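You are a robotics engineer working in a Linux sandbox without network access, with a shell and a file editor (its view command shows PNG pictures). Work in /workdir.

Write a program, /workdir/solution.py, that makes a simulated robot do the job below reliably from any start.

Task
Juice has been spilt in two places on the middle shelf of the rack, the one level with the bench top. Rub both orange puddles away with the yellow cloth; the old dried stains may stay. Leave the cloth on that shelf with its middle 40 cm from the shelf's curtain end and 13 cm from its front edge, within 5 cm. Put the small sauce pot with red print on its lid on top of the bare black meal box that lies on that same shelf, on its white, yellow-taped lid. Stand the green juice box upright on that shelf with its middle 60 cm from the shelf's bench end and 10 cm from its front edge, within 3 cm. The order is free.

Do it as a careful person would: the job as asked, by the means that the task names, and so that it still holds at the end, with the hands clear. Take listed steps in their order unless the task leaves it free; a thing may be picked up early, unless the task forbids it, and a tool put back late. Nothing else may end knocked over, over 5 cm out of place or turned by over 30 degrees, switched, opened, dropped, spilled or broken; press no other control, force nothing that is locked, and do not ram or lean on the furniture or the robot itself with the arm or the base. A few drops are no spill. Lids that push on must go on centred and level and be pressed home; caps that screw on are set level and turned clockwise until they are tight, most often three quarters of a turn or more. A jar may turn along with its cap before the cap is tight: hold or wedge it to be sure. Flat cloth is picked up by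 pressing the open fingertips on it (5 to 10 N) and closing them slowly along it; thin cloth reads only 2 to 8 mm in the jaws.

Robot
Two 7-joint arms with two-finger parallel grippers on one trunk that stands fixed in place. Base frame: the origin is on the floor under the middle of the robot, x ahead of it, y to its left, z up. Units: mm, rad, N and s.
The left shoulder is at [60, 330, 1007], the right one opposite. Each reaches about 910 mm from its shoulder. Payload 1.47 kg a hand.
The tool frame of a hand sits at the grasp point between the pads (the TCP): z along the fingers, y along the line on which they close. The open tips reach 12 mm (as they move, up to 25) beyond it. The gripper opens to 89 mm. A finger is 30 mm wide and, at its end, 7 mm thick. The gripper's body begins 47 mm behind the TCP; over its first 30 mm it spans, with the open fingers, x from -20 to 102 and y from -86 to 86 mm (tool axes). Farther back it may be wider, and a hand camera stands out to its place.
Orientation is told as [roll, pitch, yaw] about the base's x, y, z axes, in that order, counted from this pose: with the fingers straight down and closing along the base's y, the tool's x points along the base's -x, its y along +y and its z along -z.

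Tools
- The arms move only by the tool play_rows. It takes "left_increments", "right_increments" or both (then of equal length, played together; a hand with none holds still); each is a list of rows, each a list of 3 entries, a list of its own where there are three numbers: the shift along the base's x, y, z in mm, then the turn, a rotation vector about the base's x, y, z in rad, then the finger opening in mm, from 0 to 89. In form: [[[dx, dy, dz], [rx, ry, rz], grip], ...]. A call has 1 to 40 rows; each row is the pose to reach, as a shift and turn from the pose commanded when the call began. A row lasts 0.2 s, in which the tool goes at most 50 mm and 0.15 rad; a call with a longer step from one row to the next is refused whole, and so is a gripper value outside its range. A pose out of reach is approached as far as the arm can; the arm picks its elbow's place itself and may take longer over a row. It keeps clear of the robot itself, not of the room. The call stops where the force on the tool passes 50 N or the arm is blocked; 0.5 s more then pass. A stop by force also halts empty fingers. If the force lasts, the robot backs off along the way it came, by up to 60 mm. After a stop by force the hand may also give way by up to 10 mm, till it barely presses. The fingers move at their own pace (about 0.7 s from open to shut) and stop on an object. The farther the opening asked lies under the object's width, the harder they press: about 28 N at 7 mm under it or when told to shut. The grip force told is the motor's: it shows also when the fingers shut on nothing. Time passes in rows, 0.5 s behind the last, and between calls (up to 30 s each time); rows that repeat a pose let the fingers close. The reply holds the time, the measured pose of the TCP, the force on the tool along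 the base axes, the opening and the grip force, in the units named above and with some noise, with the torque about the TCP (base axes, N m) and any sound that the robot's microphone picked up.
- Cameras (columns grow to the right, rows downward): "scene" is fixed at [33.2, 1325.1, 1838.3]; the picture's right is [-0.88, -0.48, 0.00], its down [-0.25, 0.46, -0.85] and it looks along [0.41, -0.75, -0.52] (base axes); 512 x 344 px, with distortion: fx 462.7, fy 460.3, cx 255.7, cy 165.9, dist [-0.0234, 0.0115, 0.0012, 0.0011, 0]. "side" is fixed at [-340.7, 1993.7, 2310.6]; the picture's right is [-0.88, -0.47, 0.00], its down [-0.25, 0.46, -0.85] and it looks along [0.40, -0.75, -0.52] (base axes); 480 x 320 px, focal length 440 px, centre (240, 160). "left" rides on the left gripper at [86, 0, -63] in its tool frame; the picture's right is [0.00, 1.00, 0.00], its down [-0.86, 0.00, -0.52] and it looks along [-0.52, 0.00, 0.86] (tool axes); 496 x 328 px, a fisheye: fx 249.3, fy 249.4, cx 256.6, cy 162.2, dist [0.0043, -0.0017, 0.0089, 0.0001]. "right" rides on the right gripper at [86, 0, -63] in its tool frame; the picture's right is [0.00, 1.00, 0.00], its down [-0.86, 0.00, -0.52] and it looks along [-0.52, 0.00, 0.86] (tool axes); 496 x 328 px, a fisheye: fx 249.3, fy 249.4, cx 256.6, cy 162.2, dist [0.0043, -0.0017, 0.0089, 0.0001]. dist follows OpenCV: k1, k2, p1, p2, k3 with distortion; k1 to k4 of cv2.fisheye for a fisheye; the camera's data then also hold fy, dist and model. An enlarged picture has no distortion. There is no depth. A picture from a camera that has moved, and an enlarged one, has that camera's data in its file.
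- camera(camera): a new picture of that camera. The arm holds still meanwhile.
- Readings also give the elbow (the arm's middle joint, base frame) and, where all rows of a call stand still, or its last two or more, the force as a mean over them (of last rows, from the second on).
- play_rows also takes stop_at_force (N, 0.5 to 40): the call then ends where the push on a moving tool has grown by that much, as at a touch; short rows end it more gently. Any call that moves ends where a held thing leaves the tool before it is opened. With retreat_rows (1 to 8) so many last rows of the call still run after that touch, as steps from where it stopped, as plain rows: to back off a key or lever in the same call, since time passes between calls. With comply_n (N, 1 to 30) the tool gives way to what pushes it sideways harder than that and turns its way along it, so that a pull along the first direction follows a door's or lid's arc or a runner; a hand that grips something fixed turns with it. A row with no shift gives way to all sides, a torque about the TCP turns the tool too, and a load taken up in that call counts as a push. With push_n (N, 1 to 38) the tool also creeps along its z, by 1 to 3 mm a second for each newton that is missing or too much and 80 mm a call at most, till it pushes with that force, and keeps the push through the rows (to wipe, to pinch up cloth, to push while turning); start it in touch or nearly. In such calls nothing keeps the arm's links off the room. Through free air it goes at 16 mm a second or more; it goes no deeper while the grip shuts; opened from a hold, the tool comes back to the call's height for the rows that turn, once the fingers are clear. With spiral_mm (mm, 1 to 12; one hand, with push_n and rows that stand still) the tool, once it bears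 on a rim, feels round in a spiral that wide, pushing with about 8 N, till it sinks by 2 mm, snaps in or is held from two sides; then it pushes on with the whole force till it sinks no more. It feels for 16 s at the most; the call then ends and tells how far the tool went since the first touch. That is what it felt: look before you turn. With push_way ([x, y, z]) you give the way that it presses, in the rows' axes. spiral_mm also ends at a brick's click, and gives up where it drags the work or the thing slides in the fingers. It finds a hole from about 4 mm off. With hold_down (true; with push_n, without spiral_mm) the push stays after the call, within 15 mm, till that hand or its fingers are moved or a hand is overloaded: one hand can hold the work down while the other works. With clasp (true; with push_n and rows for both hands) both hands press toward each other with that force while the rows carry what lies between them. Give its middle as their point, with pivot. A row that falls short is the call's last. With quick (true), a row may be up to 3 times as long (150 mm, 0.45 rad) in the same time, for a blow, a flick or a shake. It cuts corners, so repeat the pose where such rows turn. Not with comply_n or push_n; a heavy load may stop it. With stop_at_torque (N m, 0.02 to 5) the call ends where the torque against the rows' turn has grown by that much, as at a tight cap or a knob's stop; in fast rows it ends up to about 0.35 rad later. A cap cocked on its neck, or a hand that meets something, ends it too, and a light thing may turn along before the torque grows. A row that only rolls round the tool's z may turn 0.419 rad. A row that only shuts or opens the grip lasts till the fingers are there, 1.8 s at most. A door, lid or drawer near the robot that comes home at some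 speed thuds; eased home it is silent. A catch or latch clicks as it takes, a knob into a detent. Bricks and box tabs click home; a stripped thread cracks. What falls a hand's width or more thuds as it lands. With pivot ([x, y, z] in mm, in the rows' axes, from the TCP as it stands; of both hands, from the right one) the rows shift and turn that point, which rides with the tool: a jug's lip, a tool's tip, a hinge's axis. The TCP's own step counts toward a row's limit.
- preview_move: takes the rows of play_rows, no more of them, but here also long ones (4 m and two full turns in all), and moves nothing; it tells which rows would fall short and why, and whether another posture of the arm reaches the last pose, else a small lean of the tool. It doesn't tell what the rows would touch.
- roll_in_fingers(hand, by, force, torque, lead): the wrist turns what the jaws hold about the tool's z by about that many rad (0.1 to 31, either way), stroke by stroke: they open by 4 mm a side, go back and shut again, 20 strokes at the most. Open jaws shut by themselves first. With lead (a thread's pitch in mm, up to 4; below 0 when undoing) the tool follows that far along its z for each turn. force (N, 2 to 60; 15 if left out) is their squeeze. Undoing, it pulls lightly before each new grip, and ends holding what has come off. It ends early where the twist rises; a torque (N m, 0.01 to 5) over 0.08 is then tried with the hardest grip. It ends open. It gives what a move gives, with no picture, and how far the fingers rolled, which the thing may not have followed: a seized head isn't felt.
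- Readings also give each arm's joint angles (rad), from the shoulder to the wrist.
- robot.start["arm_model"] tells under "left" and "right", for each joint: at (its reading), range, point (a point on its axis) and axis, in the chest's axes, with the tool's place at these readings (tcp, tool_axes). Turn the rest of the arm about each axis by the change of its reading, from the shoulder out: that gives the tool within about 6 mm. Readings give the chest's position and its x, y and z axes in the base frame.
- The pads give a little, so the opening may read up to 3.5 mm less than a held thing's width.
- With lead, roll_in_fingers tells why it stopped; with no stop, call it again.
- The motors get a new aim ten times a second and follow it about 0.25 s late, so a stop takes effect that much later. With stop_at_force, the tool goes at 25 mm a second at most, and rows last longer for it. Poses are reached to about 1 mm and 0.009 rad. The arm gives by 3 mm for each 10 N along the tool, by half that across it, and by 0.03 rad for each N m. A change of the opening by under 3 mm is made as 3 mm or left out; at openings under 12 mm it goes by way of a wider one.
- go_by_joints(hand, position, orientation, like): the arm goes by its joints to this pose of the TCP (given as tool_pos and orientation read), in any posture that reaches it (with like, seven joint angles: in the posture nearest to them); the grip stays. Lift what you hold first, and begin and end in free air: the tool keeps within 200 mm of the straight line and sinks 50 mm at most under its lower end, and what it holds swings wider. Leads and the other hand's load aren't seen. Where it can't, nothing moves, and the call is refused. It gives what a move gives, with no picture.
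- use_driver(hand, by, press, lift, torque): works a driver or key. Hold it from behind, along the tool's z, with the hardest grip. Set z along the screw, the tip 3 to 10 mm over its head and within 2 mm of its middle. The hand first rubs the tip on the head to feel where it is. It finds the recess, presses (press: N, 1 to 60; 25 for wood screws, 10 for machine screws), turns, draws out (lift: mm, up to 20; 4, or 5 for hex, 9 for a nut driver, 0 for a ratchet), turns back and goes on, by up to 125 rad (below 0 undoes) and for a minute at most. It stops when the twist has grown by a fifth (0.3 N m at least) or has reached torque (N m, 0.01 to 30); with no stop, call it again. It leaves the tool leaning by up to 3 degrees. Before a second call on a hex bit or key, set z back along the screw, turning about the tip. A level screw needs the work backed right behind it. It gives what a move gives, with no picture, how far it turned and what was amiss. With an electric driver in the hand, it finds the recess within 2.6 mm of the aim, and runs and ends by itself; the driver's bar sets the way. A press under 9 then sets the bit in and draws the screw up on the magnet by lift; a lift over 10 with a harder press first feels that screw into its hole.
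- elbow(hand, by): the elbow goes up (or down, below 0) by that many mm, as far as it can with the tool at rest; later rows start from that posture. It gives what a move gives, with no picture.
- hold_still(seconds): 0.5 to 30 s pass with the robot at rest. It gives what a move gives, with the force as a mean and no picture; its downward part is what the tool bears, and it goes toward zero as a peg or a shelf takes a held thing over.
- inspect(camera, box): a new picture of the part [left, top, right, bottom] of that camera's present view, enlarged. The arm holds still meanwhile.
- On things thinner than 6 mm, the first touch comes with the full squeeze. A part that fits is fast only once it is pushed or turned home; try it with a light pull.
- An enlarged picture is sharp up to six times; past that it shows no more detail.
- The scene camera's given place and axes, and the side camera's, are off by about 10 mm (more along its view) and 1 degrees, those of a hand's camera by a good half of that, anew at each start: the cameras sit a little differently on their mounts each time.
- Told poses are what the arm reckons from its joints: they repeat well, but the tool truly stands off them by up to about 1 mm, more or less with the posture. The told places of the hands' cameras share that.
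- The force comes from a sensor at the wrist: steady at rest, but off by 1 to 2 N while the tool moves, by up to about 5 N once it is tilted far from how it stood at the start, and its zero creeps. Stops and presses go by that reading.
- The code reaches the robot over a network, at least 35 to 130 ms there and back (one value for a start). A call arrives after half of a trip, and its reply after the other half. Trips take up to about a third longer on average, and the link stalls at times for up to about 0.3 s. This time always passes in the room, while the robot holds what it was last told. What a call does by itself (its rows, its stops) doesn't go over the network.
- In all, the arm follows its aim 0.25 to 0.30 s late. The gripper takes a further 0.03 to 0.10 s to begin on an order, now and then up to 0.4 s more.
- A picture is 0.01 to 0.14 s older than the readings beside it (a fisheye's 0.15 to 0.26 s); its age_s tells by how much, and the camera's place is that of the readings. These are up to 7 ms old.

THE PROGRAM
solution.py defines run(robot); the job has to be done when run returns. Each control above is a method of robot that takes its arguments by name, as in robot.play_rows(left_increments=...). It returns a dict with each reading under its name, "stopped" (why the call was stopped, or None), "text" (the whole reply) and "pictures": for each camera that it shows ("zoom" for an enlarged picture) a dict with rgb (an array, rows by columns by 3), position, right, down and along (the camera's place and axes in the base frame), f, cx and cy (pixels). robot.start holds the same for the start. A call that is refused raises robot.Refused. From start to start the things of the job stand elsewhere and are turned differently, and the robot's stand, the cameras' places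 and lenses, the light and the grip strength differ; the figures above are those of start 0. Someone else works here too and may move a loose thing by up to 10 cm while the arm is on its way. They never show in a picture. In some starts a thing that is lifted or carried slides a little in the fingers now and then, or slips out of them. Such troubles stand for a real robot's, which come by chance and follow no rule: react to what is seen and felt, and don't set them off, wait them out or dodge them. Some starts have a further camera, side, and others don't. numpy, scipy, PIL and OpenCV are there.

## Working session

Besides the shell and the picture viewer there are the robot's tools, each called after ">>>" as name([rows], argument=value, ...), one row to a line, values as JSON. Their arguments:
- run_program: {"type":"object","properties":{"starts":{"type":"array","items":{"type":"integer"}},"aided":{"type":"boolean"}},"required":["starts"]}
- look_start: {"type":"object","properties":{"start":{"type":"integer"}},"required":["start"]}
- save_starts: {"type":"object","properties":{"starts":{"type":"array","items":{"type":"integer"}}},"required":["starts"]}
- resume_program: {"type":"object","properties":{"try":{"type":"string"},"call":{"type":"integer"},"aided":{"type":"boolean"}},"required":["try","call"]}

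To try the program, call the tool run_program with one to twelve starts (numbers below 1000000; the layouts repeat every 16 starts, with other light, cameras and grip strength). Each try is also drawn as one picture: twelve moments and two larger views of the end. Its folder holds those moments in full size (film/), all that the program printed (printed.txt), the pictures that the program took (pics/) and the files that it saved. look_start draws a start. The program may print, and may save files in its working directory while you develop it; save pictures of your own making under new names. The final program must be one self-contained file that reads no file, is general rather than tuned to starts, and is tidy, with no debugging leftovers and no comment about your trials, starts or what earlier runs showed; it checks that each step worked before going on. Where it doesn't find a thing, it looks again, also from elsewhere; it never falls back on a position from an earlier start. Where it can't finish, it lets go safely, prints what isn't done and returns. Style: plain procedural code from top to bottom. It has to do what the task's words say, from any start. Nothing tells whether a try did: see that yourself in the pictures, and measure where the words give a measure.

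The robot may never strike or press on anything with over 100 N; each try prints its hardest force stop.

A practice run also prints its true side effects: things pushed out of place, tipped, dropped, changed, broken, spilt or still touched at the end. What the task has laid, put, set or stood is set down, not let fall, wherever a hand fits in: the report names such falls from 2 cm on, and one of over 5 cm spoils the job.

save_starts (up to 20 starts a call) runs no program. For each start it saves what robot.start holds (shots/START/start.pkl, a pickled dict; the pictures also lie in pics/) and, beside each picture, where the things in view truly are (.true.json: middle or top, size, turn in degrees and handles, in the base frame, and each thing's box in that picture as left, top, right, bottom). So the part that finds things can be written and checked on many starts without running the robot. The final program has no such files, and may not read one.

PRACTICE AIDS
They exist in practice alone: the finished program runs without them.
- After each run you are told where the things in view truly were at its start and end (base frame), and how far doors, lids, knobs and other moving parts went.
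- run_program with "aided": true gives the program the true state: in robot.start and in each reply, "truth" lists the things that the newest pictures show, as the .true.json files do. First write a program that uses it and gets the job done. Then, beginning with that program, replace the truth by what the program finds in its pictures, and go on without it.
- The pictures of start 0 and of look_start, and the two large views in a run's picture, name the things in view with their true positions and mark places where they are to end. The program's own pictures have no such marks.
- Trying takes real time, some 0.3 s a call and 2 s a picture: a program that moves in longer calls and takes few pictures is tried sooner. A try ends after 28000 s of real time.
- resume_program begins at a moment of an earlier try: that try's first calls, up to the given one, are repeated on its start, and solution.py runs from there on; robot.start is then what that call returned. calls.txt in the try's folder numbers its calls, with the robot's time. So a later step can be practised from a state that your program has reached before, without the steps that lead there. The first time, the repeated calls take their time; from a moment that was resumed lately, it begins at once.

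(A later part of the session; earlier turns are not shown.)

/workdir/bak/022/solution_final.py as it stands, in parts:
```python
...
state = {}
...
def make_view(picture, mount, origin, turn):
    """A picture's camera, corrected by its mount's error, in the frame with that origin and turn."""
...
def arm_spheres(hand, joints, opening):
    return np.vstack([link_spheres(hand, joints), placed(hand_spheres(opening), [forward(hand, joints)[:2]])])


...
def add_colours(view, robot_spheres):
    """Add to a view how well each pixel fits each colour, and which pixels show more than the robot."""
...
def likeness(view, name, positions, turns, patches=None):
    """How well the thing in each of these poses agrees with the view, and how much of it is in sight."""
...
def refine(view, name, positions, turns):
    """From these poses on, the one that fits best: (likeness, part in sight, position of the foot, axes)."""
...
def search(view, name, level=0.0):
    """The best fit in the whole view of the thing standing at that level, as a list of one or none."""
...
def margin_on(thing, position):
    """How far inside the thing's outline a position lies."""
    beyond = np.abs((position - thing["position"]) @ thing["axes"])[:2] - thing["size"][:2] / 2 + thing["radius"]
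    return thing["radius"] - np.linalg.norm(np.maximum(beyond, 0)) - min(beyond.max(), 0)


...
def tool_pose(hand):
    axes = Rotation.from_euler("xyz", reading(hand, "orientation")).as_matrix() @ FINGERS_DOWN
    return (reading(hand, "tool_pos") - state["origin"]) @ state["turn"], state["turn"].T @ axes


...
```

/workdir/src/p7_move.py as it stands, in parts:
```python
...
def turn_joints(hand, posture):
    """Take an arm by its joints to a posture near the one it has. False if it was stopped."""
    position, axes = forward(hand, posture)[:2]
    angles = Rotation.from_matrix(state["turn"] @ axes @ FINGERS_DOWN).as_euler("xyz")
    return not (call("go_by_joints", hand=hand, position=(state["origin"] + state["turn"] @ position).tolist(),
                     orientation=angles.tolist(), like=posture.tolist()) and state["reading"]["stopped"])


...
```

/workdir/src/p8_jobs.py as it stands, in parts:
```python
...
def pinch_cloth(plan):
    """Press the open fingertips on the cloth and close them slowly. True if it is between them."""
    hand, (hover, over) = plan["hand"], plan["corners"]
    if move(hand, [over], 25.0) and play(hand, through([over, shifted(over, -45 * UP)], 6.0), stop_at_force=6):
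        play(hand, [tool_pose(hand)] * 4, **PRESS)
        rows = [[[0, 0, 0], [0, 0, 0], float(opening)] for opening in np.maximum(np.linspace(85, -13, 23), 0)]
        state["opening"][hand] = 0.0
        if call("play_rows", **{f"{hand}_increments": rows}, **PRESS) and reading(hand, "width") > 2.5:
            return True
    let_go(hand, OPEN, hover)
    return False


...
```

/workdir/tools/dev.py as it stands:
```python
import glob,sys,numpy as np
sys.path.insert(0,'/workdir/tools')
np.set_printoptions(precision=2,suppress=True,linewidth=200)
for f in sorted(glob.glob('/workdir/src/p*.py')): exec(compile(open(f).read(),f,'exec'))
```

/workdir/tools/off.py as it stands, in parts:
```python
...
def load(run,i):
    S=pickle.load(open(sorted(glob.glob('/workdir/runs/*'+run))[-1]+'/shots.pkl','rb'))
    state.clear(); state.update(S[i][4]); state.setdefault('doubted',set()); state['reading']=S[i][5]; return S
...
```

>>> run_program(starts=[117,118,119,120,121,122,123,124,125,126,127,128], aided=false)

```text
start 117: the program ran to its end; ended at 286 s after 108 calls; force stops 0; side effects: meal was pushed out of place; picture: runs/023_start117/film.png
truly, at the start (base frame, mm): cleaning cloth middle [670.0, 449.0, 921.0], its own corners [[591.0, 517.0, 912.0], [588.0, 503.0, 918.0], [581.0, 504.0, 923.0], [600.0, 517.0, 930.0]], 29% lying open; middle rack shelf top [759.0, 250.0, 909.0], turned -90.0 degrees; chilli sauce pot middle [727.0, -150.0, 925.0], turned -96.0 degrees; taped box of rice middle [608.0, -148.0, 934.0], turned 75.0 degrees; juice box middle [750.0, 110.0, 968.0], turned -90.0 degrees; order slip middle [579.0, 428.0, 1456.0], its own corners [[550.0, 436.0, 1334.0], [550.0, 374.0, 1339.0], [626.0, 414.0, 1577.0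], [625.0, 473.0, 1572.0]], 37% lying open; bag of order one middle [645.0, 42.0, 1481.0]; order slip middle [599.0, 144.0, 1479.0], its own corners [[554.0, 189.0, 1351.0], [546.0, 127.0, 1358.0], [641.0, 106.0, 1605.0], [648.0, 162.0, 1593.0]], 44% lying open; bag of order two middle [635.0, 352.0, 1474.0]
truly, at the end (base frame, mm): cleaning cloth middle [685.0, 446.0, 923.0], its own corners [[618.0, 521.0, 912.0], [611.0, 509.0, 918.0], [602.0, 507.0, 923.0], [622.0, 523.0, 929.0]], 25% lying open; middle rack shelf top [759.0, 250.0, 909.0], turned -90.0 degrees; chilli sauce pot middle [756.0, -139.0, 925.0], turned -102.0 degrees; taped box of rice middle [680.0, -208.0, 934.0], turned 79.0 degrees; juice box middle [650.0, 247.0, 968.0], turned -96.0 degrees; lid middle [650.0, 247.0, 1025.0], turned -96.0 degrees; order slip middle [579.0, 428.0, 1456.0], its own corners [[550.0, 436.0, 1334.0], [550.0, 374.0, 1339.0], [626.0, 414.0, 1577.0], [625.0, 473.0, 1572.0]], 37% lying open; bag of order two middle [635.0, 352.0, 1474.0]
truly, parts that move: spray bottle trigger turns from 0 (shut) to 20 (open) degrees: -0 at the start, -0 to -0 on the way, -0 at the end
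Not done: putting the pot on the meal box

start 118: the program ran to its end; ended at 157 s after 64 calls; force stops 0; side effects: none; picture: runs/023_start118/film.png
truly, at the start (base frame, mm): cleaning cloth middle [620.0, 499.0, 921.0], its own corners [[541.0, 567.0, 912.0], [538.0, 553.0, 918.0], [531.0, 554.0, 923.0], [550.0, 567.0, 930.0]], 29% lying open; middle rack shelf top [709.0, 300.0, 909.0], turned -90.0 degrees; chilli sauce pot middle [753.0, 26.0, 925.0], turned -145.0 degrees; taped box of rice middle [558.0, 157.0, 934.0], turned 91.0 degrees; juice box middle [700.0, 160.0, 968.0], turned -90.0 degrees; order slip middle [529.0, 478.0, 1456.0], its own corners [[500.0, 486.0, 1334.0], [500.0, 424.0, 1339.0], [576.0, 464.0, 1577.0], [575.0, 523.0, 1572.0]], 37% lying open; bag of order two middle [585.0, 402.0, 1474.0]; bag of order three middle [574.0, 709.0, 1476.0]; lid middle [700.0, 160.0, 1025.0], turned -90.0 degrees; bag of order one middle [595.0, 92.0, 1481.0]; order slip middle [520.0, 812.0, 1421.0], its own corners [[497.0, 849.0, 1272.0], [497.0, 790.0, 1259.0], [566.0, 780.0, 1578.0], [567.0, 846.0, 1577.0]], 27% lying open; order slip middle [549.0, 194.0, 1479.0], its own corners [[504.0, 239.0, 1351.0], [496.0, 177.0, 1358.0], [591.0, 156.0, 1605.0], [598.0, 212.0, 1593.0]], 44% lying open; order label middle [763.0, -202.0, 1106.0], its own corners [[741.0, -164.0, 1069.0], [757.0, -240.0, 1069.0], [781.0, -240.0, 1144.0], [778.0, -162.0, 1144.0]], 59% lying open
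truly, at the end (base frame, mm): cleaning cloth middle [637.0, 501.0, 923.0], its own corners [[562.0, 571.0, 912.0], [558.0, 556.0, 918.0], [549.0, 557.0, 923.0], [567.0, 575.0, 929.0]], 26% lying open; middle rack shelf top [709.0, 300.0, 909.0], turned -90.0 degrees; chilli sauce pot middle [556.0, 158.0, 976.0], turned -150.0 degrees; taped box of rice middle [558.0, 157.0, 934.0], turned 91.0 degrees; juice box middle [607.0, 297.0, 968.0], turned -18.0 degrees; lid middle [607.0, 297.0, 1025.0], turned -18.0 degrees; order slip middle [529.0, 478.0, 1456.0], its own corners [[500.0, 486.0, 1334.0], [500.0, 424.0, 1339.0], [576.0, 464.0, 1577.0], [575.0, 523.0, 1572.0]], 37% lying open; bag of order two middle [585.0, 402.0, 1474.0]; order slip middle [549.0, 194.0, 1479.0], its own corners [[504.0, 239.0, 1351.0], [496.0, 177.0, 1358.0], [591.0, 156.0, 1605.0], [598.0, 212.0, 1593.0]], 44% lying open; order label middle [763.0, -202.0, 1106.0], its own corners [[741.0, -164.0, 1069.0], [757.0, -240.0, 1069.0], [781.0, -240.0, 1144.0], [778.0, -162.0, 1144.0]], 59% lying open

start 119: the program ran to its end; ended at 160 s after 68 calls; force stops 0; side effects: none; picture: runs/023_start119/film.png
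truly, at the start (base frame, mm): cleaning cloth middle [720.0, 499.0, 921.0], its own corners [[641.0, 567.0, 912.0], [638.0, 553.0, 918.0], [631.0, 554.0, 923.0], [650.0, 567.0, 930.0]], 29% lying open; middle rack shelf top [809.0, 300.0, 909.0], turned -90.0 degrees; chilli sauce pot middle [704.0, -129.0, 925.0], turned -12.0 degrees; taped box of rice middle [680.0, 40.0, 934.0], turned -90.0 degrees; juice box middle [800.0, 160.0, 968.0], turned -90.0 degrees; bag of order one middle [695.0, 92.0, 1481.0]; order slip middle [649.0, 194.0, 1479.0], its own corners [[604.0, 239.0, 1351.0], [596.0, 177.0, 1358.0], [691.0, 156.0, 1605.0], [698.0, 212.0, 1593.0]], 44% lying open
truly, at the end (base frame, mm): cleaning cloth middle [739.0, 503.0, 922.0], its own corners [[668.0, 576.0, 912.0], [664.0, 563.0, 918.0], [657.0, 566.0, 924.0], [676.0, 578.0, 930.0]], 27% lying open; middle rack shelf top [809.0, 300.0, 909.0], turned -90.0 degrees; chilli sauce pot middle [682.0, 38.0, 976.0], turned -14.0 degrees; taped box of rice middle [680.0, 40.0, 934.0], turned -90.0 degrees; juice box middle [699.0, 299.0, 968.0], turned -93.0 degrees; lid middle [699.0, 299.0, 1025.0], turned -93.0 degrees; order slip middle [629.0, 478.0, 1456.0], its own corners [[600.0, 486.0, 1334.0], [600.0, 424.0, 1339.0], [676.0, 464.0, 1577.0], [675.0, 523.0, 1572.0]], 37% lying open

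start 120: the program ran to its end; ended at 154 s after 69 calls; force stops 0; side effects: none; picture: runs/023_start120/film.png
truly, at the start (base frame, mm): cleaning cloth middle [620.0, 299.0, 921.0], its own corners [[541.0, 367.0, 912.0], [538.0, 353.0, 918.0], [530.0, 354.0, 923.0], [550.0, 367.0, 930.0]], 29% lying open; middle rack shelf top [709.0, 100.0, 909.0], turned -90.0 degrees; chilli sauce pot middle [735.0, -202.0, 925.0], turned -4.0 degrees; taped box of rice middle [585.0, -225.0, 934.0], turned 177.0 degrees; juice box middle [700.0, -40.0, 968.0], turned -90.0 degrees; lid middle [700.0, -40.0, 1025.0], turned -90.0 degrees; bag of order one middle [595.0, -108.0, 1481.0]; order slip middle [549.0, -6.0, 1479.0], its own corners [[504.0, 39.0, 1351.0], [496.0, -23.0, 1358.0], [591.0, -44.0, 1605.0], [598.0, 12.0, 1593.0]], 44% lying open; order slip middle [529.0, 278.0, 1456.0], its own corners [[500.0, 286.0, 1334.0], [500.0, 224.0, 1339.0], [576.0, 264.0, 1577.0], [575.0, 323.0, 1572.0]], 37% lying open; bag of order two middle [585.0, 202.0, 1474.0]
truly, at the end (base frame, mm): cleaning cloth middle [633.0, 302.0, 925.0], its own corners [[554.0, 363.0, 912.0], [553.0, 349.0, 917.0], [546.0, 355.0, 922.0], [571.0, 374.0, 926.0]], 24% lying open; middle rack shelf top [709.0, 100.0, 909.0], turned -90.0 degrees; chilli sauce pot middle [586.0, -226.0, 976.0], turned 36.0 degrees; taped box of rice middle [585.0, -225.0, 934.0], turned 177.0 degrees; juice box middle [597.0, 100.0, 968.0], turned -76.0 degrees; order slip middle [529.0, 278.0, 1456.0], its own corners [[500.0, 286.0, 1334.0], [500.0, 224.0, 1339.0], [576.0, 264.0, 1577.0], [575.0, 323.0, 1572.0]], 37% lying open; lid middle [597.0, 100.0, 1025.0], turned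 -76.0 degrees; order slip middle [520.0, 612.0, 1421.0], its own corners [[497.0, 649.0, 1272.0], [496.0, 590.0, 1259.0], [566.0, 580.0, 1578.0], [567.0, 646.0, 1577.0]], 27% lying open; bag of order three middle [574.0, 509.0, 1476.0]; bag of order two middle [585.0, 202.0, 1474.0]; order label middle [763.0, -402.0, 1106.0], its own corners [[740.0, -364.0, 1069.0], [757.0, -440.0, 1069.0], [781.0, -440.0, 1144.0], [778.0, -362.0, 1144.0]], 59% lying open

start 121: the program ran to its end; ended at 165 s after 67 calls; force stops 0; side effects: none; picture: runs/023_start121/film.png
truly, at the start (base frame, mm): cleaning cloth middle [720.0, 399.0, 921.0], its own corners [[641.0, 467.0, 912.0], [638.0, 453.0, 918.0], [631.0, 454.0, 923.0], [650.0, 467.0, 930.0]], 29% lying open; middle rack shelf top [809.0, 200.0, 909.0], turned -90.0 degrees; chilli sauce pot middle [923.0, 135.0, 925.0], turned 5.0 degrees; taped box of rice middle [705.0, -126.0, 934.0], turned 95.0 degrees; juice box middle [800.0, 60.0, 968.0], turned -90.0 degrees; bag of order one middle [695.0, -8.0, 1481.0]; order slip middle [649.0, 94.0, 1479.0], its own corners [[604.0, 139.0, 1351.0], [596.0, 77.0, 1358.0], [691.0, 56.0, 1605.0], [698.0, 112.0, 1593.0]], 44% lying open
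truly, at the end (base frame, mm): cleaning cloth middle [733.0, 402.0, 922.0], its own corners [[659.0, 474.0, 912.0], [655.0, 460.0, 918.0], [647.0, 462.0, 924.0], [666.0, 475.0, 930.0]], 26% lying open; middle rack shelf top [809.0, 200.0, 909.0], turned -90.0 degrees; chilli sauce pot middle [705.0, -126.0, 976.0], turned 5.0 degrees; taped box of rice middle [705.0, -126.0, 934.0], turned 95.0 degrees; juice box middle [701.0, 199.0, 968.0], turned -98.0 degrees; order slip middle [629.0, 378.0, 1456.0], its own corners [[600.0, 386.0, 1334.0], [600.0, 324.0, 1339.0], [676.0, 364.0, 1577.0], [675.0, 423.0, 1572.0]], 37% lying open; lid middle [701.0, 199.0, 1025.0], turned -98.0 degrees

start 122: the program ran to its end; ended at 169 s after 68 calls; force stops 0; side effects: none; picture: runs/023_start122/film.png
truly, at the start (base frame, mm): cleaning cloth middle [620.0, 399.0, 921.0], its own corners [[541.0, 467.0, 912.0], [538.0, 453.0, 918.0], [531.0, 454.0, 923.0], [550.0, 467.0, 930.0]], 29% lying open; middle rack shelf top [709.0, 200.0, 909.0], turned -90.0 degrees; chilli sauce pot middle [840.0, -85.0, 925.0], turned -119.0 degrees; taped box of rice middle [608.0, -181.0, 934.0], turned 68.0 degrees; juice box middle [700.0, 60.0, 968.0], turned -90.0 degrees; order slip middle [529.0, 378.0, 1456.0], its own corners [[500.0, 386.0, 1334.0], [500.0, 324.0, 1339.0], [576.0, 364.0, 1577.0], [575.0, 423.0, 1572.0]], 37% lying open; bag of order one middle [595.0, -8.0, 1481.0]; order slip middle [549.0, 94.0, 1479.0], its own corners [[504.0, 139.0, 1351.0], [496.0, 77.0, 1358.0], [591.0, 56.0, 1605.0], [598.0, 112.0, 1593.0]], 44% lying open; bag of order two middle [585.0, 302.0, 1474.0]; lid middle [700.0, 60.0, 1025.0], turned -90.0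 degrees; bag of order three middle [574.0, 609.0, 1476.0]
truly, at the end (base frame, mm): cleaning cloth middle [635.0, 401.0, 923.0], its own corners [[561.0, 469.0, 912.0], [556.0, 456.0, 918.0], [549.0, 457.0, 923.0], [568.0, 474.0, 929.0]], 25% lying open; middle rack shelf top [709.0, 200.0, 909.0], turned -90.0 degrees; chilli sauce pot middle [610.0, -184.0, 976.0], turned -86.0 degrees; taped box of rice middle [608.0, -181.0, 934.0], turned 68.0 degrees; juice box middle [599.0, 198.0, 968.0], turned -73.0 degrees; lid middle [599.0, 198.0, 1025.0], turned -73.0 degrees; order slip middle [529.0, 378.0, 1456.0], its own corners [[500.0, 386.0, 1334.0], [500.0, 324.0, 1339.0], [576.0, 364.0, 1577.0], [575.0, 423.0, 1572.0]], 37% lying open; bag of order two middle [585.0, 302.0, 1474.0]; order label middle [763.0, -302.0, 1106.0], its own corners [[740.0, -264.0, 1069.0], [757.0, -340.0, 1069.0], [781.0, -340.0, 1144.0], [778.0, -262.0, 1144.0]], 59% lying open; bag of order three middle [574.0, 609.0, 1476.0]

start 123: the program ran to its end; ended at 194 s after 80 calls; force stops 0; side effects: none; picture: runs/023_start123/film.png
truly, at the start (base frame, mm): cleaning cloth middle [670.0, 350.0, 921.0], its own corners [[591.0, 417.0, 912.0], [588.0, 403.0, 918.0], [580.0, 404.0, 923.0], [600.0, 418.0, 930.0]], 29% lying open; middle rack shelf top [759.0, 150.0, 909.0], turned -90.0 degrees; chilli sauce pot middle [848.0, -145.0, 925.0], turned 46.0 degrees; taped box of rice middle [644.0, -243.0, 934.0], turned -117.0 degrees; juice box middle [750.0, 10.0, 968.0], turned -90.0 degrees; bag of order one middle [645.0, -57.0, 1481.0]; order slip middle [599.0, 44.0, 1479.0], its own corners [[554.0, 89.0, 1351.0], [546.0, 27.0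, 1358.0], [641.0, 6.0, 1605.0], [648.0, 62.0, 1593.0]], 44% lying open; lid middle [750.0, 10.0, 1025.0], turned -90.0 degrees; order slip middle [579.0, 329.0, 1456.0], its own corners [[550.0, 336.0, 1334.0], [550.0, 274.0, 1339.0], [626.0, 314.0, 1577.0], [625.0, 373.0, 1572.0]], 37% lying open; bag of order two middle [635.0, 252.0, 1474.0]
truly, at the end (base frame, mm): cleaning cloth middle [682.0, 352.0, 923.0], its own corners [[606.0, 417.0, 912.0], [602.0, 404.0, 918.0], [596.0, 409.0, 923.0], [618.0, 424.0, 928.0]], 25% lying open; middle rack shelf top [759.0, 150.0, 909.0], turned -90.0 degrees; chilli sauce pot middle [645.0, -242.0, 976.0], turned 84.0 degrees; taped box of rice middle [644.0, -243.0, 934.0], turned -117.0 degrees; juice box middle [648.0, 147.0, 968.0], turned -76.0 degrees; order slip middle [579.0, 329.0, 1456.0], its own corners [[550.0, 336.0, 1334.0], [550.0, 274.0, 1339.0], [626.0, 314.0, 1577.0], [625.0, 373.0, 1572.0]], 37% lying open; lid middle [648.0, 147.0, 1025.0], turned -76.0 degrees; bag of order two middle [635.0, 252.0, 1474.0]

start 124: the program ran to its end; ended at 150 s after 67 calls; force stops 0; side effects: none; picture: runs/023_start124/film.png
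truly, at the start (base frame, mm): cleaning cloth middle [720.0, 400.0, 921.0], its own corners [[641.0, 467.0, 912.0], [638.0, 453.0, 918.0], [630.0, 454.0, 923.0], [650.0, 468.0, 930.0]], 29% lying open; middle rack shelf top [809.0, 200.0, 909.0], turned -90.0 degrees; chilli sauce pot middle [639.0, -231.0, 925.0], turned -81.0 degrees; taped box of rice middle [667.0, -57.0, 934.0], turned -175.0 degrees; juice box middle [800.0, 60.0, 968.0], turned -90.0 degrees; order slip middle [649.0, 94.0, 1479.0], its own corners [[604.0, 139.0, 1351.0], [596.0, 77.0, 1358.0], [691.0, 56.0, 1605.0], [698.0, 112.0, 1593.0]], 44% lying open; order slip middle [629.0, 379.0, 1456.0], its own corners [[600.0, 386.0, 1334.0], [600.0, 324.0, 1339.0], [676.0, 364.0, 1577.0], [675.0, 423.0, 1572.0]], 37% lying open; bag of order two middle [685.0, 302.0, 1474.0]; bag of order one middle [695.0, -7.0, 1481.0]
truly, at the end (base frame, mm): cleaning cloth middle [737.0, 404.0, 926.0], its own corners [[661.0, 466.0, 912.0], [657.0, 453.0, 918.0], [652.0, 458.0, 923.0], [674.0, 472.0, 926.0]], 25% lying open; middle rack shelf top [809.0, 200.0, 909.0], turned -90.0 degrees; chilli sauce pot middle [667.0, -59.0, 976.0], turned -67.0 degrees; taped box of rice middle [667.0, -57.0, 934.0], turned -175.0 degrees; juice box middle [699.0, 196.0, 968.0], turned -75.0 degrees; order slip middle [629.0, 379.0, 1456.0], its own corners [[600.0, 386.0, 1334.0], [600.0, 324.0, 1339.0], [676.0, 364.0, 1577.0], [675.0, 423.0, 1572.0]], 37% lying open; lid middle [699.0, 196.0, 1025.0], turned -75.0 degrees

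start 125: the program ran to its end; ended at 207 s after 83 calls; force stops 0; side effects: none; picture: runs/023_start125/film.png
truly, at the start (base frame, mm): cleaning cloth middle [620.0, 599.0, 921.0], its own corners [[541.0, 667.0, 912.0], [538.0, 653.0, 918.0], [531.0, 654.0, 923.0], [550.0, 667.0, 930.0]], 29% lying open; middle rack shelf top [709.0, 400.0, 909.0], turned -90.0 degrees; chilli sauce pot middle [546.0, 271.0, 925.0], turned 34.0 degrees; taped box of rice middle [615.0, 1.0, 934.0], turned 179.0 degrees; juice box middle [700.0, 260.0, 968.0], turned -90.0 degrees; order slip middle [529.0, 578.0, 1456.0], its own corners [[500.0, 586.0, 1334.0], [500.0, 524.0, 1339.0], [576.0, 564.0, 1577.0], [575.0, 623.0, 1572.0]], 37% lying open; bag of order two middle [585.0, 502.0, 1474.0]; bag of order one middle [595.0, 192.0, 1481.0]; order slip middle [549.0, 294.0, 1479.0], its own corners [[504.0, 339.0, 1351.0], [496.0, 277.0, 1358.0], [591.0, 256.0, 1605.0], [599.0, 312.0, 1593.0]], 44% lying open
truly, at the end (base frame, mm): cleaning cloth middle [637.0, 599.0, 923.0], its own corners [[568.0, 672.0, 912.0], [561.0, 659.0, 918.0], [553.0, 659.0, 923.0], [572.0, 675.0, 929.0]], 26% lying open; middle rack shelf top [709.0, 400.0, 909.0], turned -90.0 degrees; chilli sauce pot middle [613.0, 1.0, 976.0], turned 22.0 degrees; taped box of rice middle [615.0, 1.0, 934.0], turned 179.0 degrees; juice box middle [599.0, 398.0, 968.0], turned -86.0 degrees; lid middle [599.0, 398.0, 1025.0], turned -86.0 degrees; order slip middle [549.0, 294.0, 1479.0], its own corners [[504.0, 339.0, 1351.0], [496.0, 277.0, 1358.0], [591.0, 256.0, 1605.0], [599.0, 312.0, 1593.0]], 44% lying open; bag of order two middle [585.0, 502.0, 1474.0];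 order slip middle [529.0, 578.0, 1456.0], its own corners [[500.0, 586.0, 1334.0], [500.0, 524.0, 1339.0], [576.0, 564.0, 1577.0], [575.0, 623.0, 1572.0]], 37% lying open; bag of order one middle [595.0, 192.0, 1481.0]
truly, parts that move: spray bottle trigger turns from 0 (shut) to 20 (open) degrees: -0 at the start, -0 to -0 on the way, -0 at the end

start 126: the program ran to its end; ended at 173 s after 82 calls; force stops 0; side effects: none; picture: runs/023_start126/film.png
truly, at the start (base frame, mm): cleaning cloth middle [720.0, 400.0, 921.0], its own corners [[641.0, 467.0, 912.0], [638.0, 453.0, 918.0], [630.0, 454.0, 923.0], [650.0, 468.0, 930.0]], 29% lying open; middle rack shelf top [809.0, 200.0, 909.0], turned -90.0 degrees; chilli sauce pot middle [670.0, 113.0, 925.0], turned 30.0 degrees; taped box of rice middle [679.0, -220.0, 934.0], turned -172.0 degrees; juice box middle [800.0, 60.0, 968.0], turned -90.0 degrees
truly, at the end (base frame, mm): cleaning cloth middle [736.0, 407.0, 925.0], its own corners [[663.0, 471.0, 912.0], [658.0, 465.0, 917.0], [652.0, 466.0, 923.0], [674.0, 480.0, 929.0]], 25% lying open; middle rack shelf top [809.0, 200.0, 909.0], turned -90.0 degrees; chilli sauce pot middle [674.0, -225.0, 976.0], turned 15.0 degrees; taped box of rice middle [679.0, -220.0, 934.0], turned -172.0 degrees; juice box middle [698.0, 198.0, 968.0], turned -67.0 degrees; lid middle [698.0, 198.0, 1025.0], turned -67.0 degrees; order slip middle [629.0, 379.0, 1456.0], its own corners [[600.0, 386.0, 1334.0], [600.0, 324.0, 1339.0], [676.0, 364.0, 1577.0], [675.0, 423.0, 1572.0]], 37% lying open

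start 127: the program ran to its end; ended at 166 s after 76 calls; force stops 0; side effects: none; picture: runs/023_start127/film.png
truly, at the start (base frame, mm): cleaning cloth middle [720.0, 499.0, 921.0], its own corners [[641.0, 567.0, 912.0], [638.0, 553.0, 918.0], [631.0, 554.0, 923.0], [650.0, 567.0, 930.0]], 29% lying open; middle rack shelf top [809.0, 300.0, 909.0], turned -90.0 degrees; chilli sauce pot middle [655.0, -137.0, 925.0], turned -175.0 degrees; taped box of rice middle [721.0, 5.0, 934.0], turned 154.0 degrees; juice box middle [800.0, 160.0, 968.0], turned -90.0 degrees; order slip middle [629.0, 478.0, 1456.0], its own corners [[600.0, 486.0, 1334.0], [600.0, 424.0, 1339.0], [676.0, 464.0, 1577.0], [675.0, 523.0, 1572.0]], 37% lying open; bag of order two middle [685.0, 402.0, 1474.0]; bag of order one middle [695.0, 92.0, 1481.0]; order slip middle [649.0, 194.0, 1479.0], its own corners [[604.0, 239.0, 1351.0], [596.0, 177.0, 1358.0], [691.0, 156.0, 1605.0], [698.0, 212.0, 1593.0]], 44% lying open
truly, at the end (base frame, mm): cleaning cloth middle [736.0, 500.0, 923.0], its own corners [[663.0, 571.0, 912.0], [658.0, 558.0, 918.0], [649.0, 559.0, 924.0], [669.0, 574.0, 929.0]], 25% lying open; middle rack shelf top [809.0, 300.0, 909.0], turned -90.0 degrees; chilli sauce pot middle [723.0, 7.0, 976.0], turned -157.0 degrees; taped box of rice middle [721.0, 5.0, 934.0], turned 154.0 degrees; juice box middle [699.0, 300.0, 968.0], turned -91.0 degrees; lid middle [699.0, 300.0, 1025.0], turned -91.0 degrees; order slip middle [629.0, 478.0, 1456.0], its own corners [[600.0, 486.0, 1334.0], [600.0, 424.0, 1339.0], [676.0, 464.0, 1577.0], [675.0, 523.0, 1572.0]], 37% lying open

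start 128: the program ran to its end; ended at 144 s after 64 calls; force stops 0; side effects: none; picture: runs/023_start128/film.png
truly, at the start (base frame, mm): cleaning cloth middle [670.0, 449.0, 921.0], its own corners [[591.0, 517.0, 912.0], [588.0, 503.0, 918.0], [581.0, 504.0, 923.0], [600.0, 517.0, 930.0]], 29% lying open; middle rack shelf top [759.0, 250.0, 909.0], turned -90.0 degrees; chilli sauce pot middle [683.0, -247.0, 925.0], turned 129.0 degrees; taped box of rice middle [630.0, -10.0, 934.0], turned -90.0 degrees; juice box middle [750.0, 110.0, 968.0], turned -90.0 degrees; bag of order one middle [645.0, 42.0, 1481.0]; lid middle [750.0, 110.0, 1025.0], turned -90.0 degrees; order slip middle [599.0, 144.0, 1479.0], its own corners [[554.0, 189.0, 1351.0], [546.0, 127.0, 1358.0], [641.0, 106.0, 1605.0], [648.0, 162.0, 1593.0]], 44% lying open
truly, at the end (base frame, mm): cleaning cloth middle [685.0, 451.0, 923.0], its own corners [[616.0, 525.0, 912.0], [610.0, 512.0, 918.0], [601.0, 511.0, 923.0], [621.0, 527.0, 929.0]], 26% lying open; middle rack shelf top [759.0, 250.0, 909.0], turned -90.0 degrees; chilli sauce pot middle [633.0, -10.0, 976.0], turned 154.0 degrees; taped box of rice middle [630.0, -10.0, 934.0], turned -90.0 degrees; juice box middle [649.0, 250.0, 968.0], turned -87.0 degrees; lid middle [649.0, 250.0, 1025.0], turned -87.0 degrees; order slip middle [579.0, 428.0, 1456.0], its own corners [[550.0, 436.0, 1334.0], [550.0, 374.0, 1339.0], [626.0, 414.0, 1577.0], [625.0, 473.0, 1572.0]], 37% lying open; bag of order two middle [635.0, 352.0, 1474.0]
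truly, parts that move: spray bottle trigger turns from 0 (shut) to 20 (open) degrees: -0 at the start, -0 to -0 on the way, -0 at the end
```

View /workdir/runs/023_start117/film.png

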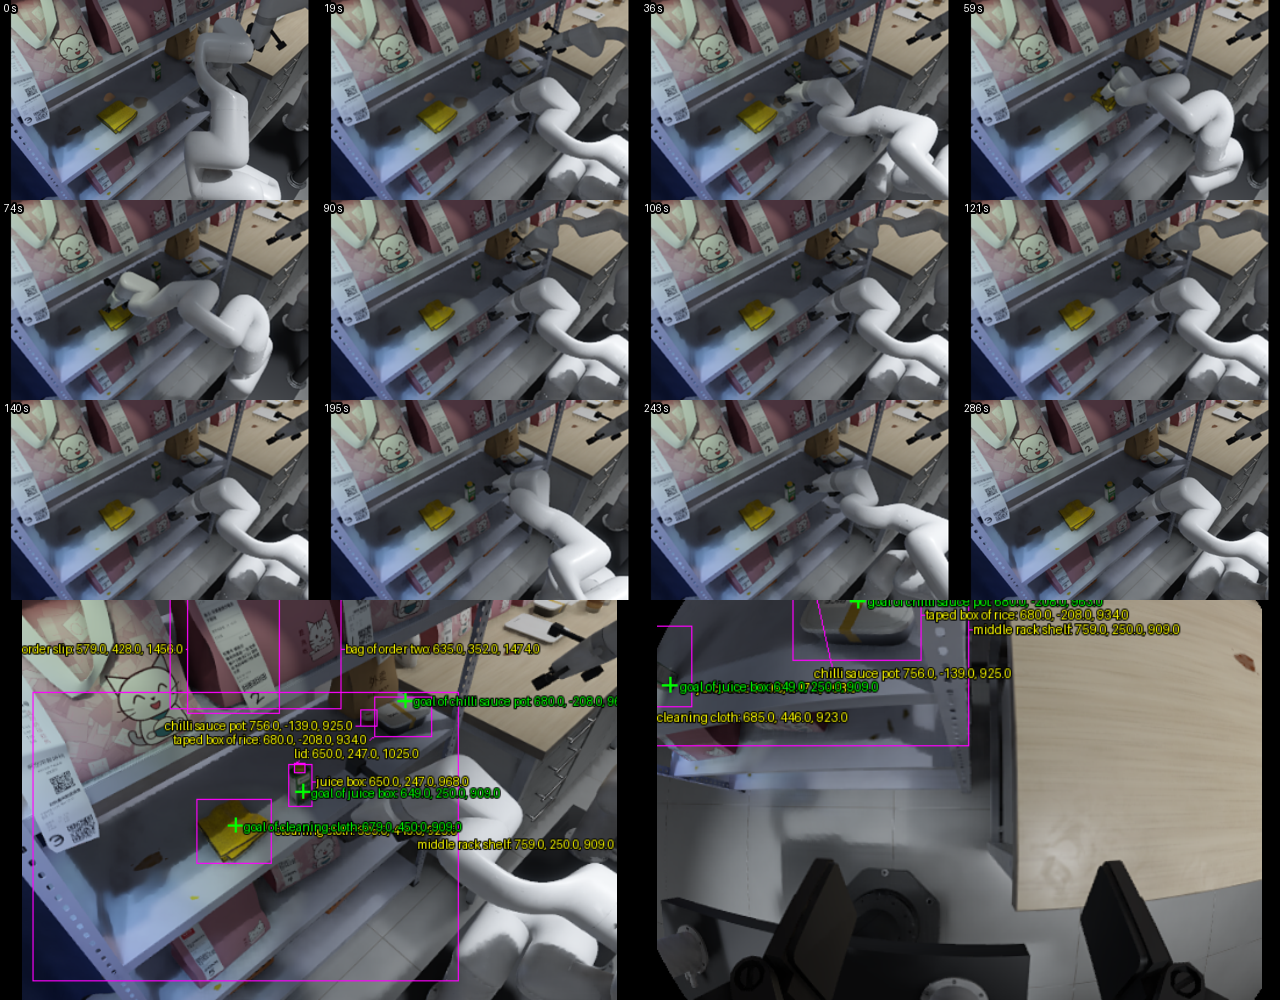

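```bash
cd /workdir/runs/023_start117 && ls; ls pics | tr '\n' ' '; sed -n 25,108p calls.txt | tr '\n' ';' | sed 's/play_rows/p/g; s/camera/CAM/g; s/go_by_joints/J/g'; cat /workdir/tools/mont.py /workdir/tools/pics.py
```

```text
calls.txt
film
film.png
pics
printed.txt
solution.py
000_left.json 000_left.png 000_right.json 000_right.png 000_scene.json 000_scene.png 000_side.json 000_side.png 004_left.json 004_left.png 005_right.json 005_right.png 008_right.json 008_right.png 010_right.json 010_right.png 014_left.json 014_left.png 016_left.json 016_left.png 019_left.json 019_left.png 021_left.json 021_left.png 038_left.json 038_left.png 040_left.json 040_left.png 046_right.json 046_right.png 048_right.json 048_right.png 051_right.json 051_right.png 054_right.json 054_right.png 056_right.json 056_right.png 059_right.json 059_right.png 062_right.json 062_right.png 064_right.json 064_right.png 067_right.json 067_right.png 070_right.json 070_right.png 072_right.json 072_right.png 075_right.json 075_right.png 078_right.json 078_right.png 080_right.json 080_right.png 083_right.json 083_right.png 086_right.json 086_right.png 088_right.json 088_right.png 091_right.json 091_right.png 096_left.json 096_left.png 098_left.json 098_left.png 104_left.json 104_left.png 110_left.json 110_left.png 112_left.json 112_left.png 114_left.json 114_left.png 117_left.json 117_left.png 122_left.json 122_left.png 124_left.json 124_left.png 128_left.json 128_left.png 130_left.json 130_left.png 25 70.7 s p;26 72.8 s p;27 74.4 s p;28 76.2 s p;29 76.3 s CAM;30 78.9 s p;31 78.9 s CAM;32 84.5 s p;33 85.5 s J;34 89.9 s p;35 90.0 s CAM;36 91.7 s p;37 91.8 s CAM;38 93.6 s p;39 94.7 s p;40 94.8 s CAM;41 97.8 s p;42 97.9 s CAM;43 99.5 s p;44 99.6 s CAM;45 101.3 s p;46 102.3 s p;47 102.4 s CAM;48 105.6 s p;49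 105.7 s CAM;50 107.2 s p;51 107.2 s CAM;52 108.8 s p;53 109.8 s p;54 109.8 s CAM;55 113.3 s p;56 113.4 s CAM;57 115.0 s p;58 115.1 s CAM;59 117.0 s p;60 118.1 s p;61 118.2 s CAM;62 121.4 s p;63 121.5 s CAM;64 123.1 s p;65 123.2 s CAM;66 125.1 s p;67 126.1 s p;68 126.2 s CAM;69 129.6 s p;70 129.6 s CAM;71 131.2 s p;72 131.3 s CAM;73 133.0 s p;74 134.0 s p;75 134.1 s CAM;76 140.3 s p;77 172.6 s p;78 172.7 s CAM;79 174.5 s p;80 174.6 s CAM;81 177.7 s p;82 178.9 s p;83 180.3 s p;84 184.1 s p;85 184.2 s CAM;86 189.6 s p;87 190.6 s p;88 192.2 s p;89 194.6 s p;90 194.7 s CAM;91 197.2 s p;92 197.3 s CAM;93 201.9 s p;94 202.0 s CAM;95 209.2 s p;96 209.3 s CAM;97 213.2 s p;98 214.6 s J;99 243.1 s p;100 243.1 s CAM;101 246.6 s p;102 246.6 s CAM;103 251.0 s p;104 279.1 s p;105 279.2 s CAM;106 282.9 s p;107 282.9 s CAM;108 285.8 s p;import sys,cv2,numpy as np
def mont(files,out,cols,scale=1.0,labels=None):
    ims=[cv2.imread(f) if isinstance(f,str) else f for f in files]
    ims=[cv2.resize(i,None,fx=scale,fy=scale,interpolation=cv2.INTER_CUBIC) for i in ims]
    h=max(i.shape[0] for i in ims); w=max(i.shape[1] for i in ims)
    rows=(len(ims)+cols-1)//cols
    M=np.zeros((rows*h,cols*w,3),np.uint8)
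    for k,i in enumerate(ims):
        r,c=divmod(k,cols); M[r*h:r*h+i.shape[0],c*w:c*w+i.shape[1]]=i
        l=labels[k] if labels else (files[k][-28:] if isinstance(files[k],str) else str(k))
        cv2.putText(M,l,(c*w+3,r*h+12),0,0.4,(0,255,0),1)
    cv2.imwrite(out,M)
if __name__=='__main__':
    mont(sys.argv[4:],sys.argv[1],int(sys.argv[2]),float(sys.argv[3]))
import sys,glob,cv2,os
from mont import mont
run=sorted(glob.glob('runs/'+sys.argv[1]+'*'))[-1]
pat=sys.argv[2].split(','); cols=int(sys.argv[3]); sc=float(sys.argv[4])
fs=[f for f in sorted(glob.glob(run+'/pics/*.png')) if not os.path.basename(f).startswith('000') and any(p in os.path.basename(f) for p in pat)]
if len(sys.argv)>5: fs=eval('fs['+sys.argv[5]+']')
ims=[]
for f in fs:
    i=cv2.imread(f); ims.append(cv2.convertScaleAbs(i,alpha=min(2.5,100/i.mean())))
mont(ims,'v/a.png',cols,sc,[os.path.basename(f) for f in fs])
```

```bash
cd /workdir && PYTHONPATH=tools python3 tools/pics.py 023_start117 right 4 0.7 '2:18'
```

```text
Traceback (most recent call last):
  File "/workdir/tools/pics.py", line 1, in <module>
    import sys,glob,cv2,os
ModuleNotFoundError: No module named 'cv2'
```

View /workdir/v/a.png

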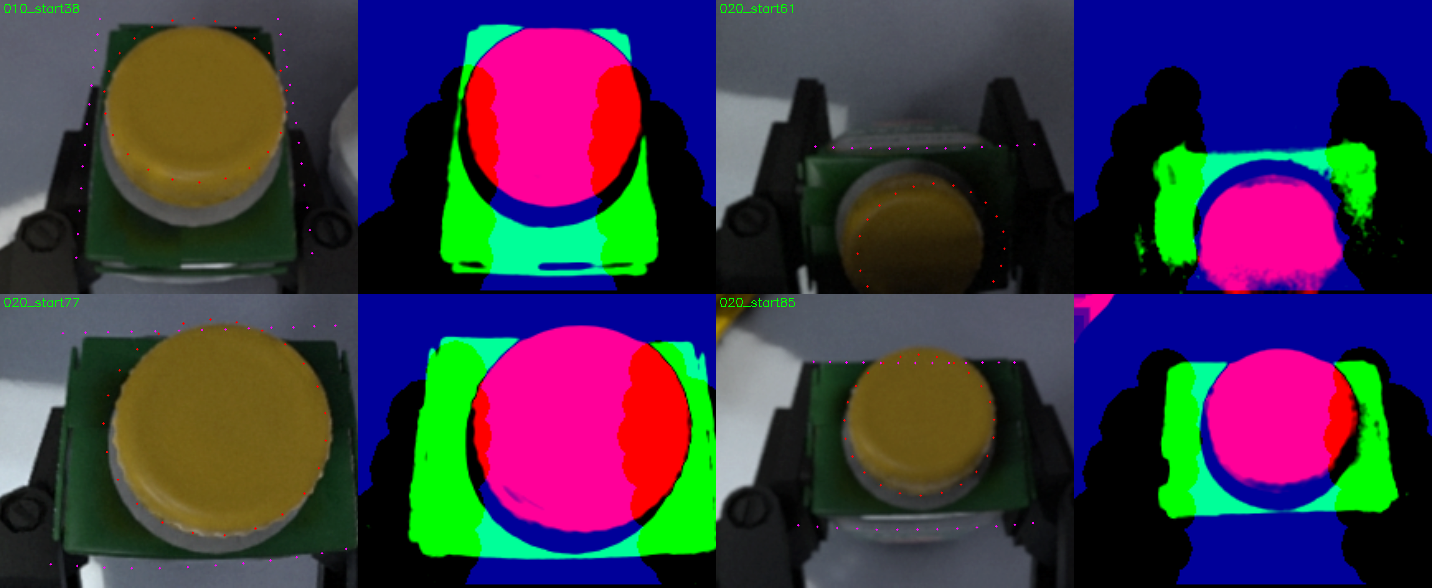

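```bash
cd /workdir && python3 tools/pics.py 023_start117 right 4 0.7 '2:18'
```

```text
(no output)
```

View /workdir/v/a.png

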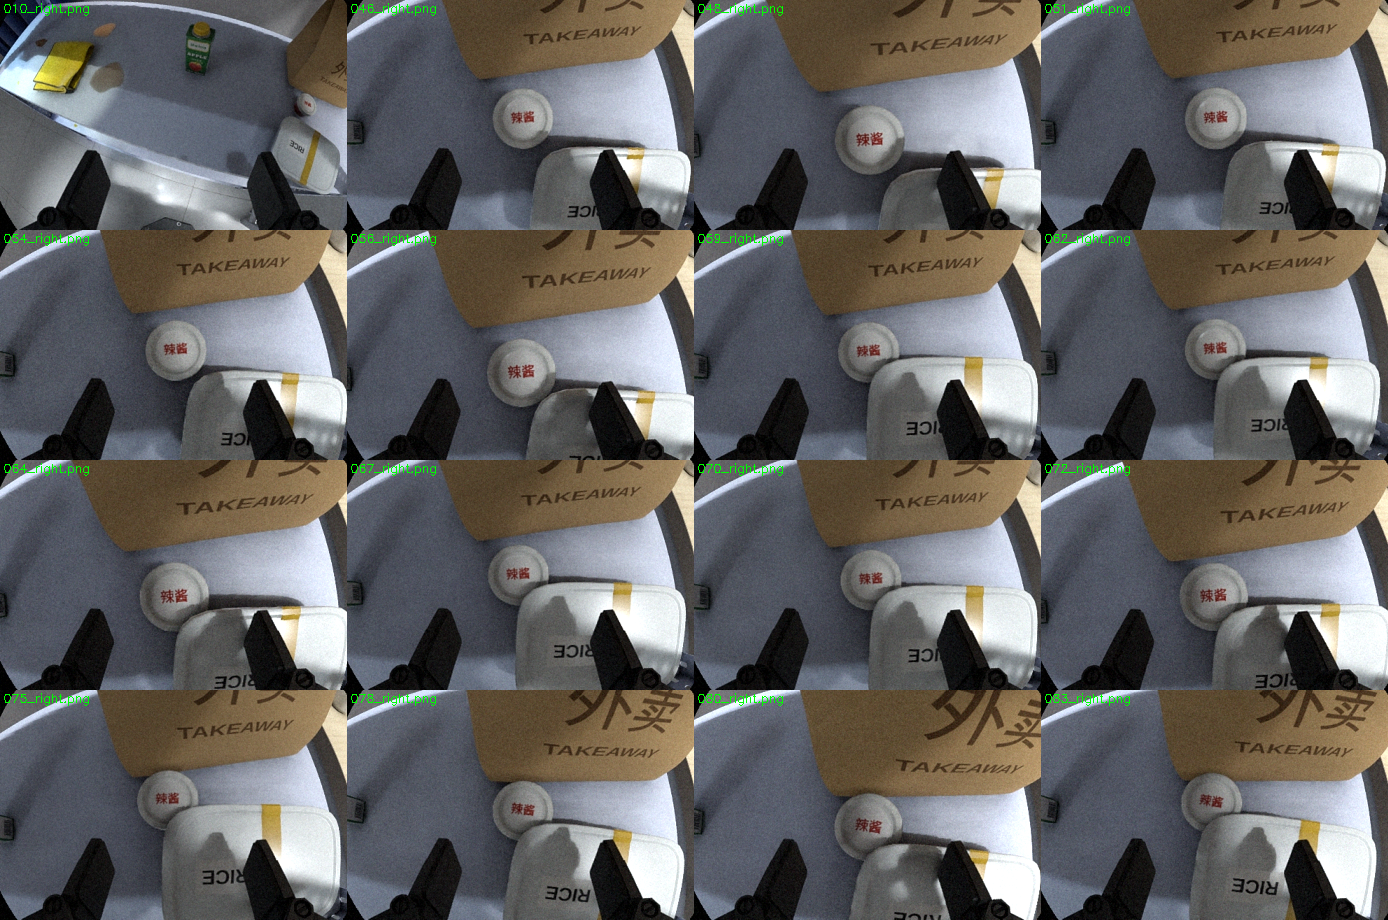

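```bash
cd /workdir
cat runs/023_start117/pics/046_right.json; cat > tools/t_part.py <<'EOF'
# partial evidence about the meal box in views taken close to the pot
from dev import *
import pickle,json,multiprocessing as mp
cv2.setNumThreads(1)
def measure(v,box):
    state['things']['meal box']=box; pose=box['position'][None],box['axes'][None]
    s,sh,p,_=refine(v,'meal box',*pose); (s0,),(h0,)=likeness(v,'meal box',*pose)
    return s,sh,np.linalg.norm(p-box['position']),s0,h0
def one(f):
    out=[]; r=np.random.default_rng(1)
    for i,sx in enumerate(pickle.load(open(f,'rb'))):
        if len(sx)<6: break
        hand,pic,arms,T,st,rd=sx
        if not T or st['held'] or i>20: continue
        T={x['name']:x for x in (T if isinstance(T,list) else T['things'])}
        state.clear(); state.update(st); state['reading']=rd; state['doubted']=set()
        box,pot=st['things'].get('meal box'),st['things'].get('pot')
        if not box or not pot or pot['position'][2]>20 or np.linalg.norm(tool_pose(hand)[0]-pot['position'])>120 or 'taped box of rice' not in T: continue
        v=add_colours(make_view(pic,state['mount'][hand],state['origin'],state['turn']),np.vstack([arm_spheres(*a) for a in arms]))
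        tr=(np.array(T['taped box of rice']['centre'])-state['origin'])@state['turn']*[1,1,0]
        fit=search(v,'meal box'); fit=fit[0] if fit else None
        cases=[(box,np.linalg.norm(tr-box['position']))]
        for k in range(6):
            a=r.random()*6.283; d=r.uniform(50,100); p=tr+d*np.array([np.cos(a),np.sin(a),0]); fake={**box,'position':p}
            if p[0]>45 and margin_on(fake,pot['position'])<-30: cases.append((fake,d))
        for b,d in cases:
            out.append((f.split('/')[-2],i,d,-margin_on({**box,'position':tr},pot['position']),*measure(v,b),*((fit[0],fit[1],np.linalg.norm(fit[2]-b['position']),np.linalg.norm(fit[2]-tr)) if fit else (0,0,0,0))))
    return out
if __name__=='__main__':
    R=sum(mp.Pool(2).map(one,sorted(glob.glob('/workdir/runs/*/shots.pkl')),1),[]); pickle.dump(R,open('/tmp/part.pkl','wb')); print(len(R))
EOF
cd tools; timeout 570 python3 t_part.py
```

```text
{"position": [713.8, -151.0, 1100.5], "right": [-0.1878, -0.9822, -0.0007], "down": [-0.9765, 0.1868, -0.1076], "along": [0.1059, -0.0195, -0.9942], "f": 249.3, "cx": 256.6, "cy": 162.2, "fy": 249.4, "dist": [0.0043, -0.0017, 0.0089, 0.0001], "model": "fisheye", "age_s": 0.213}668
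```

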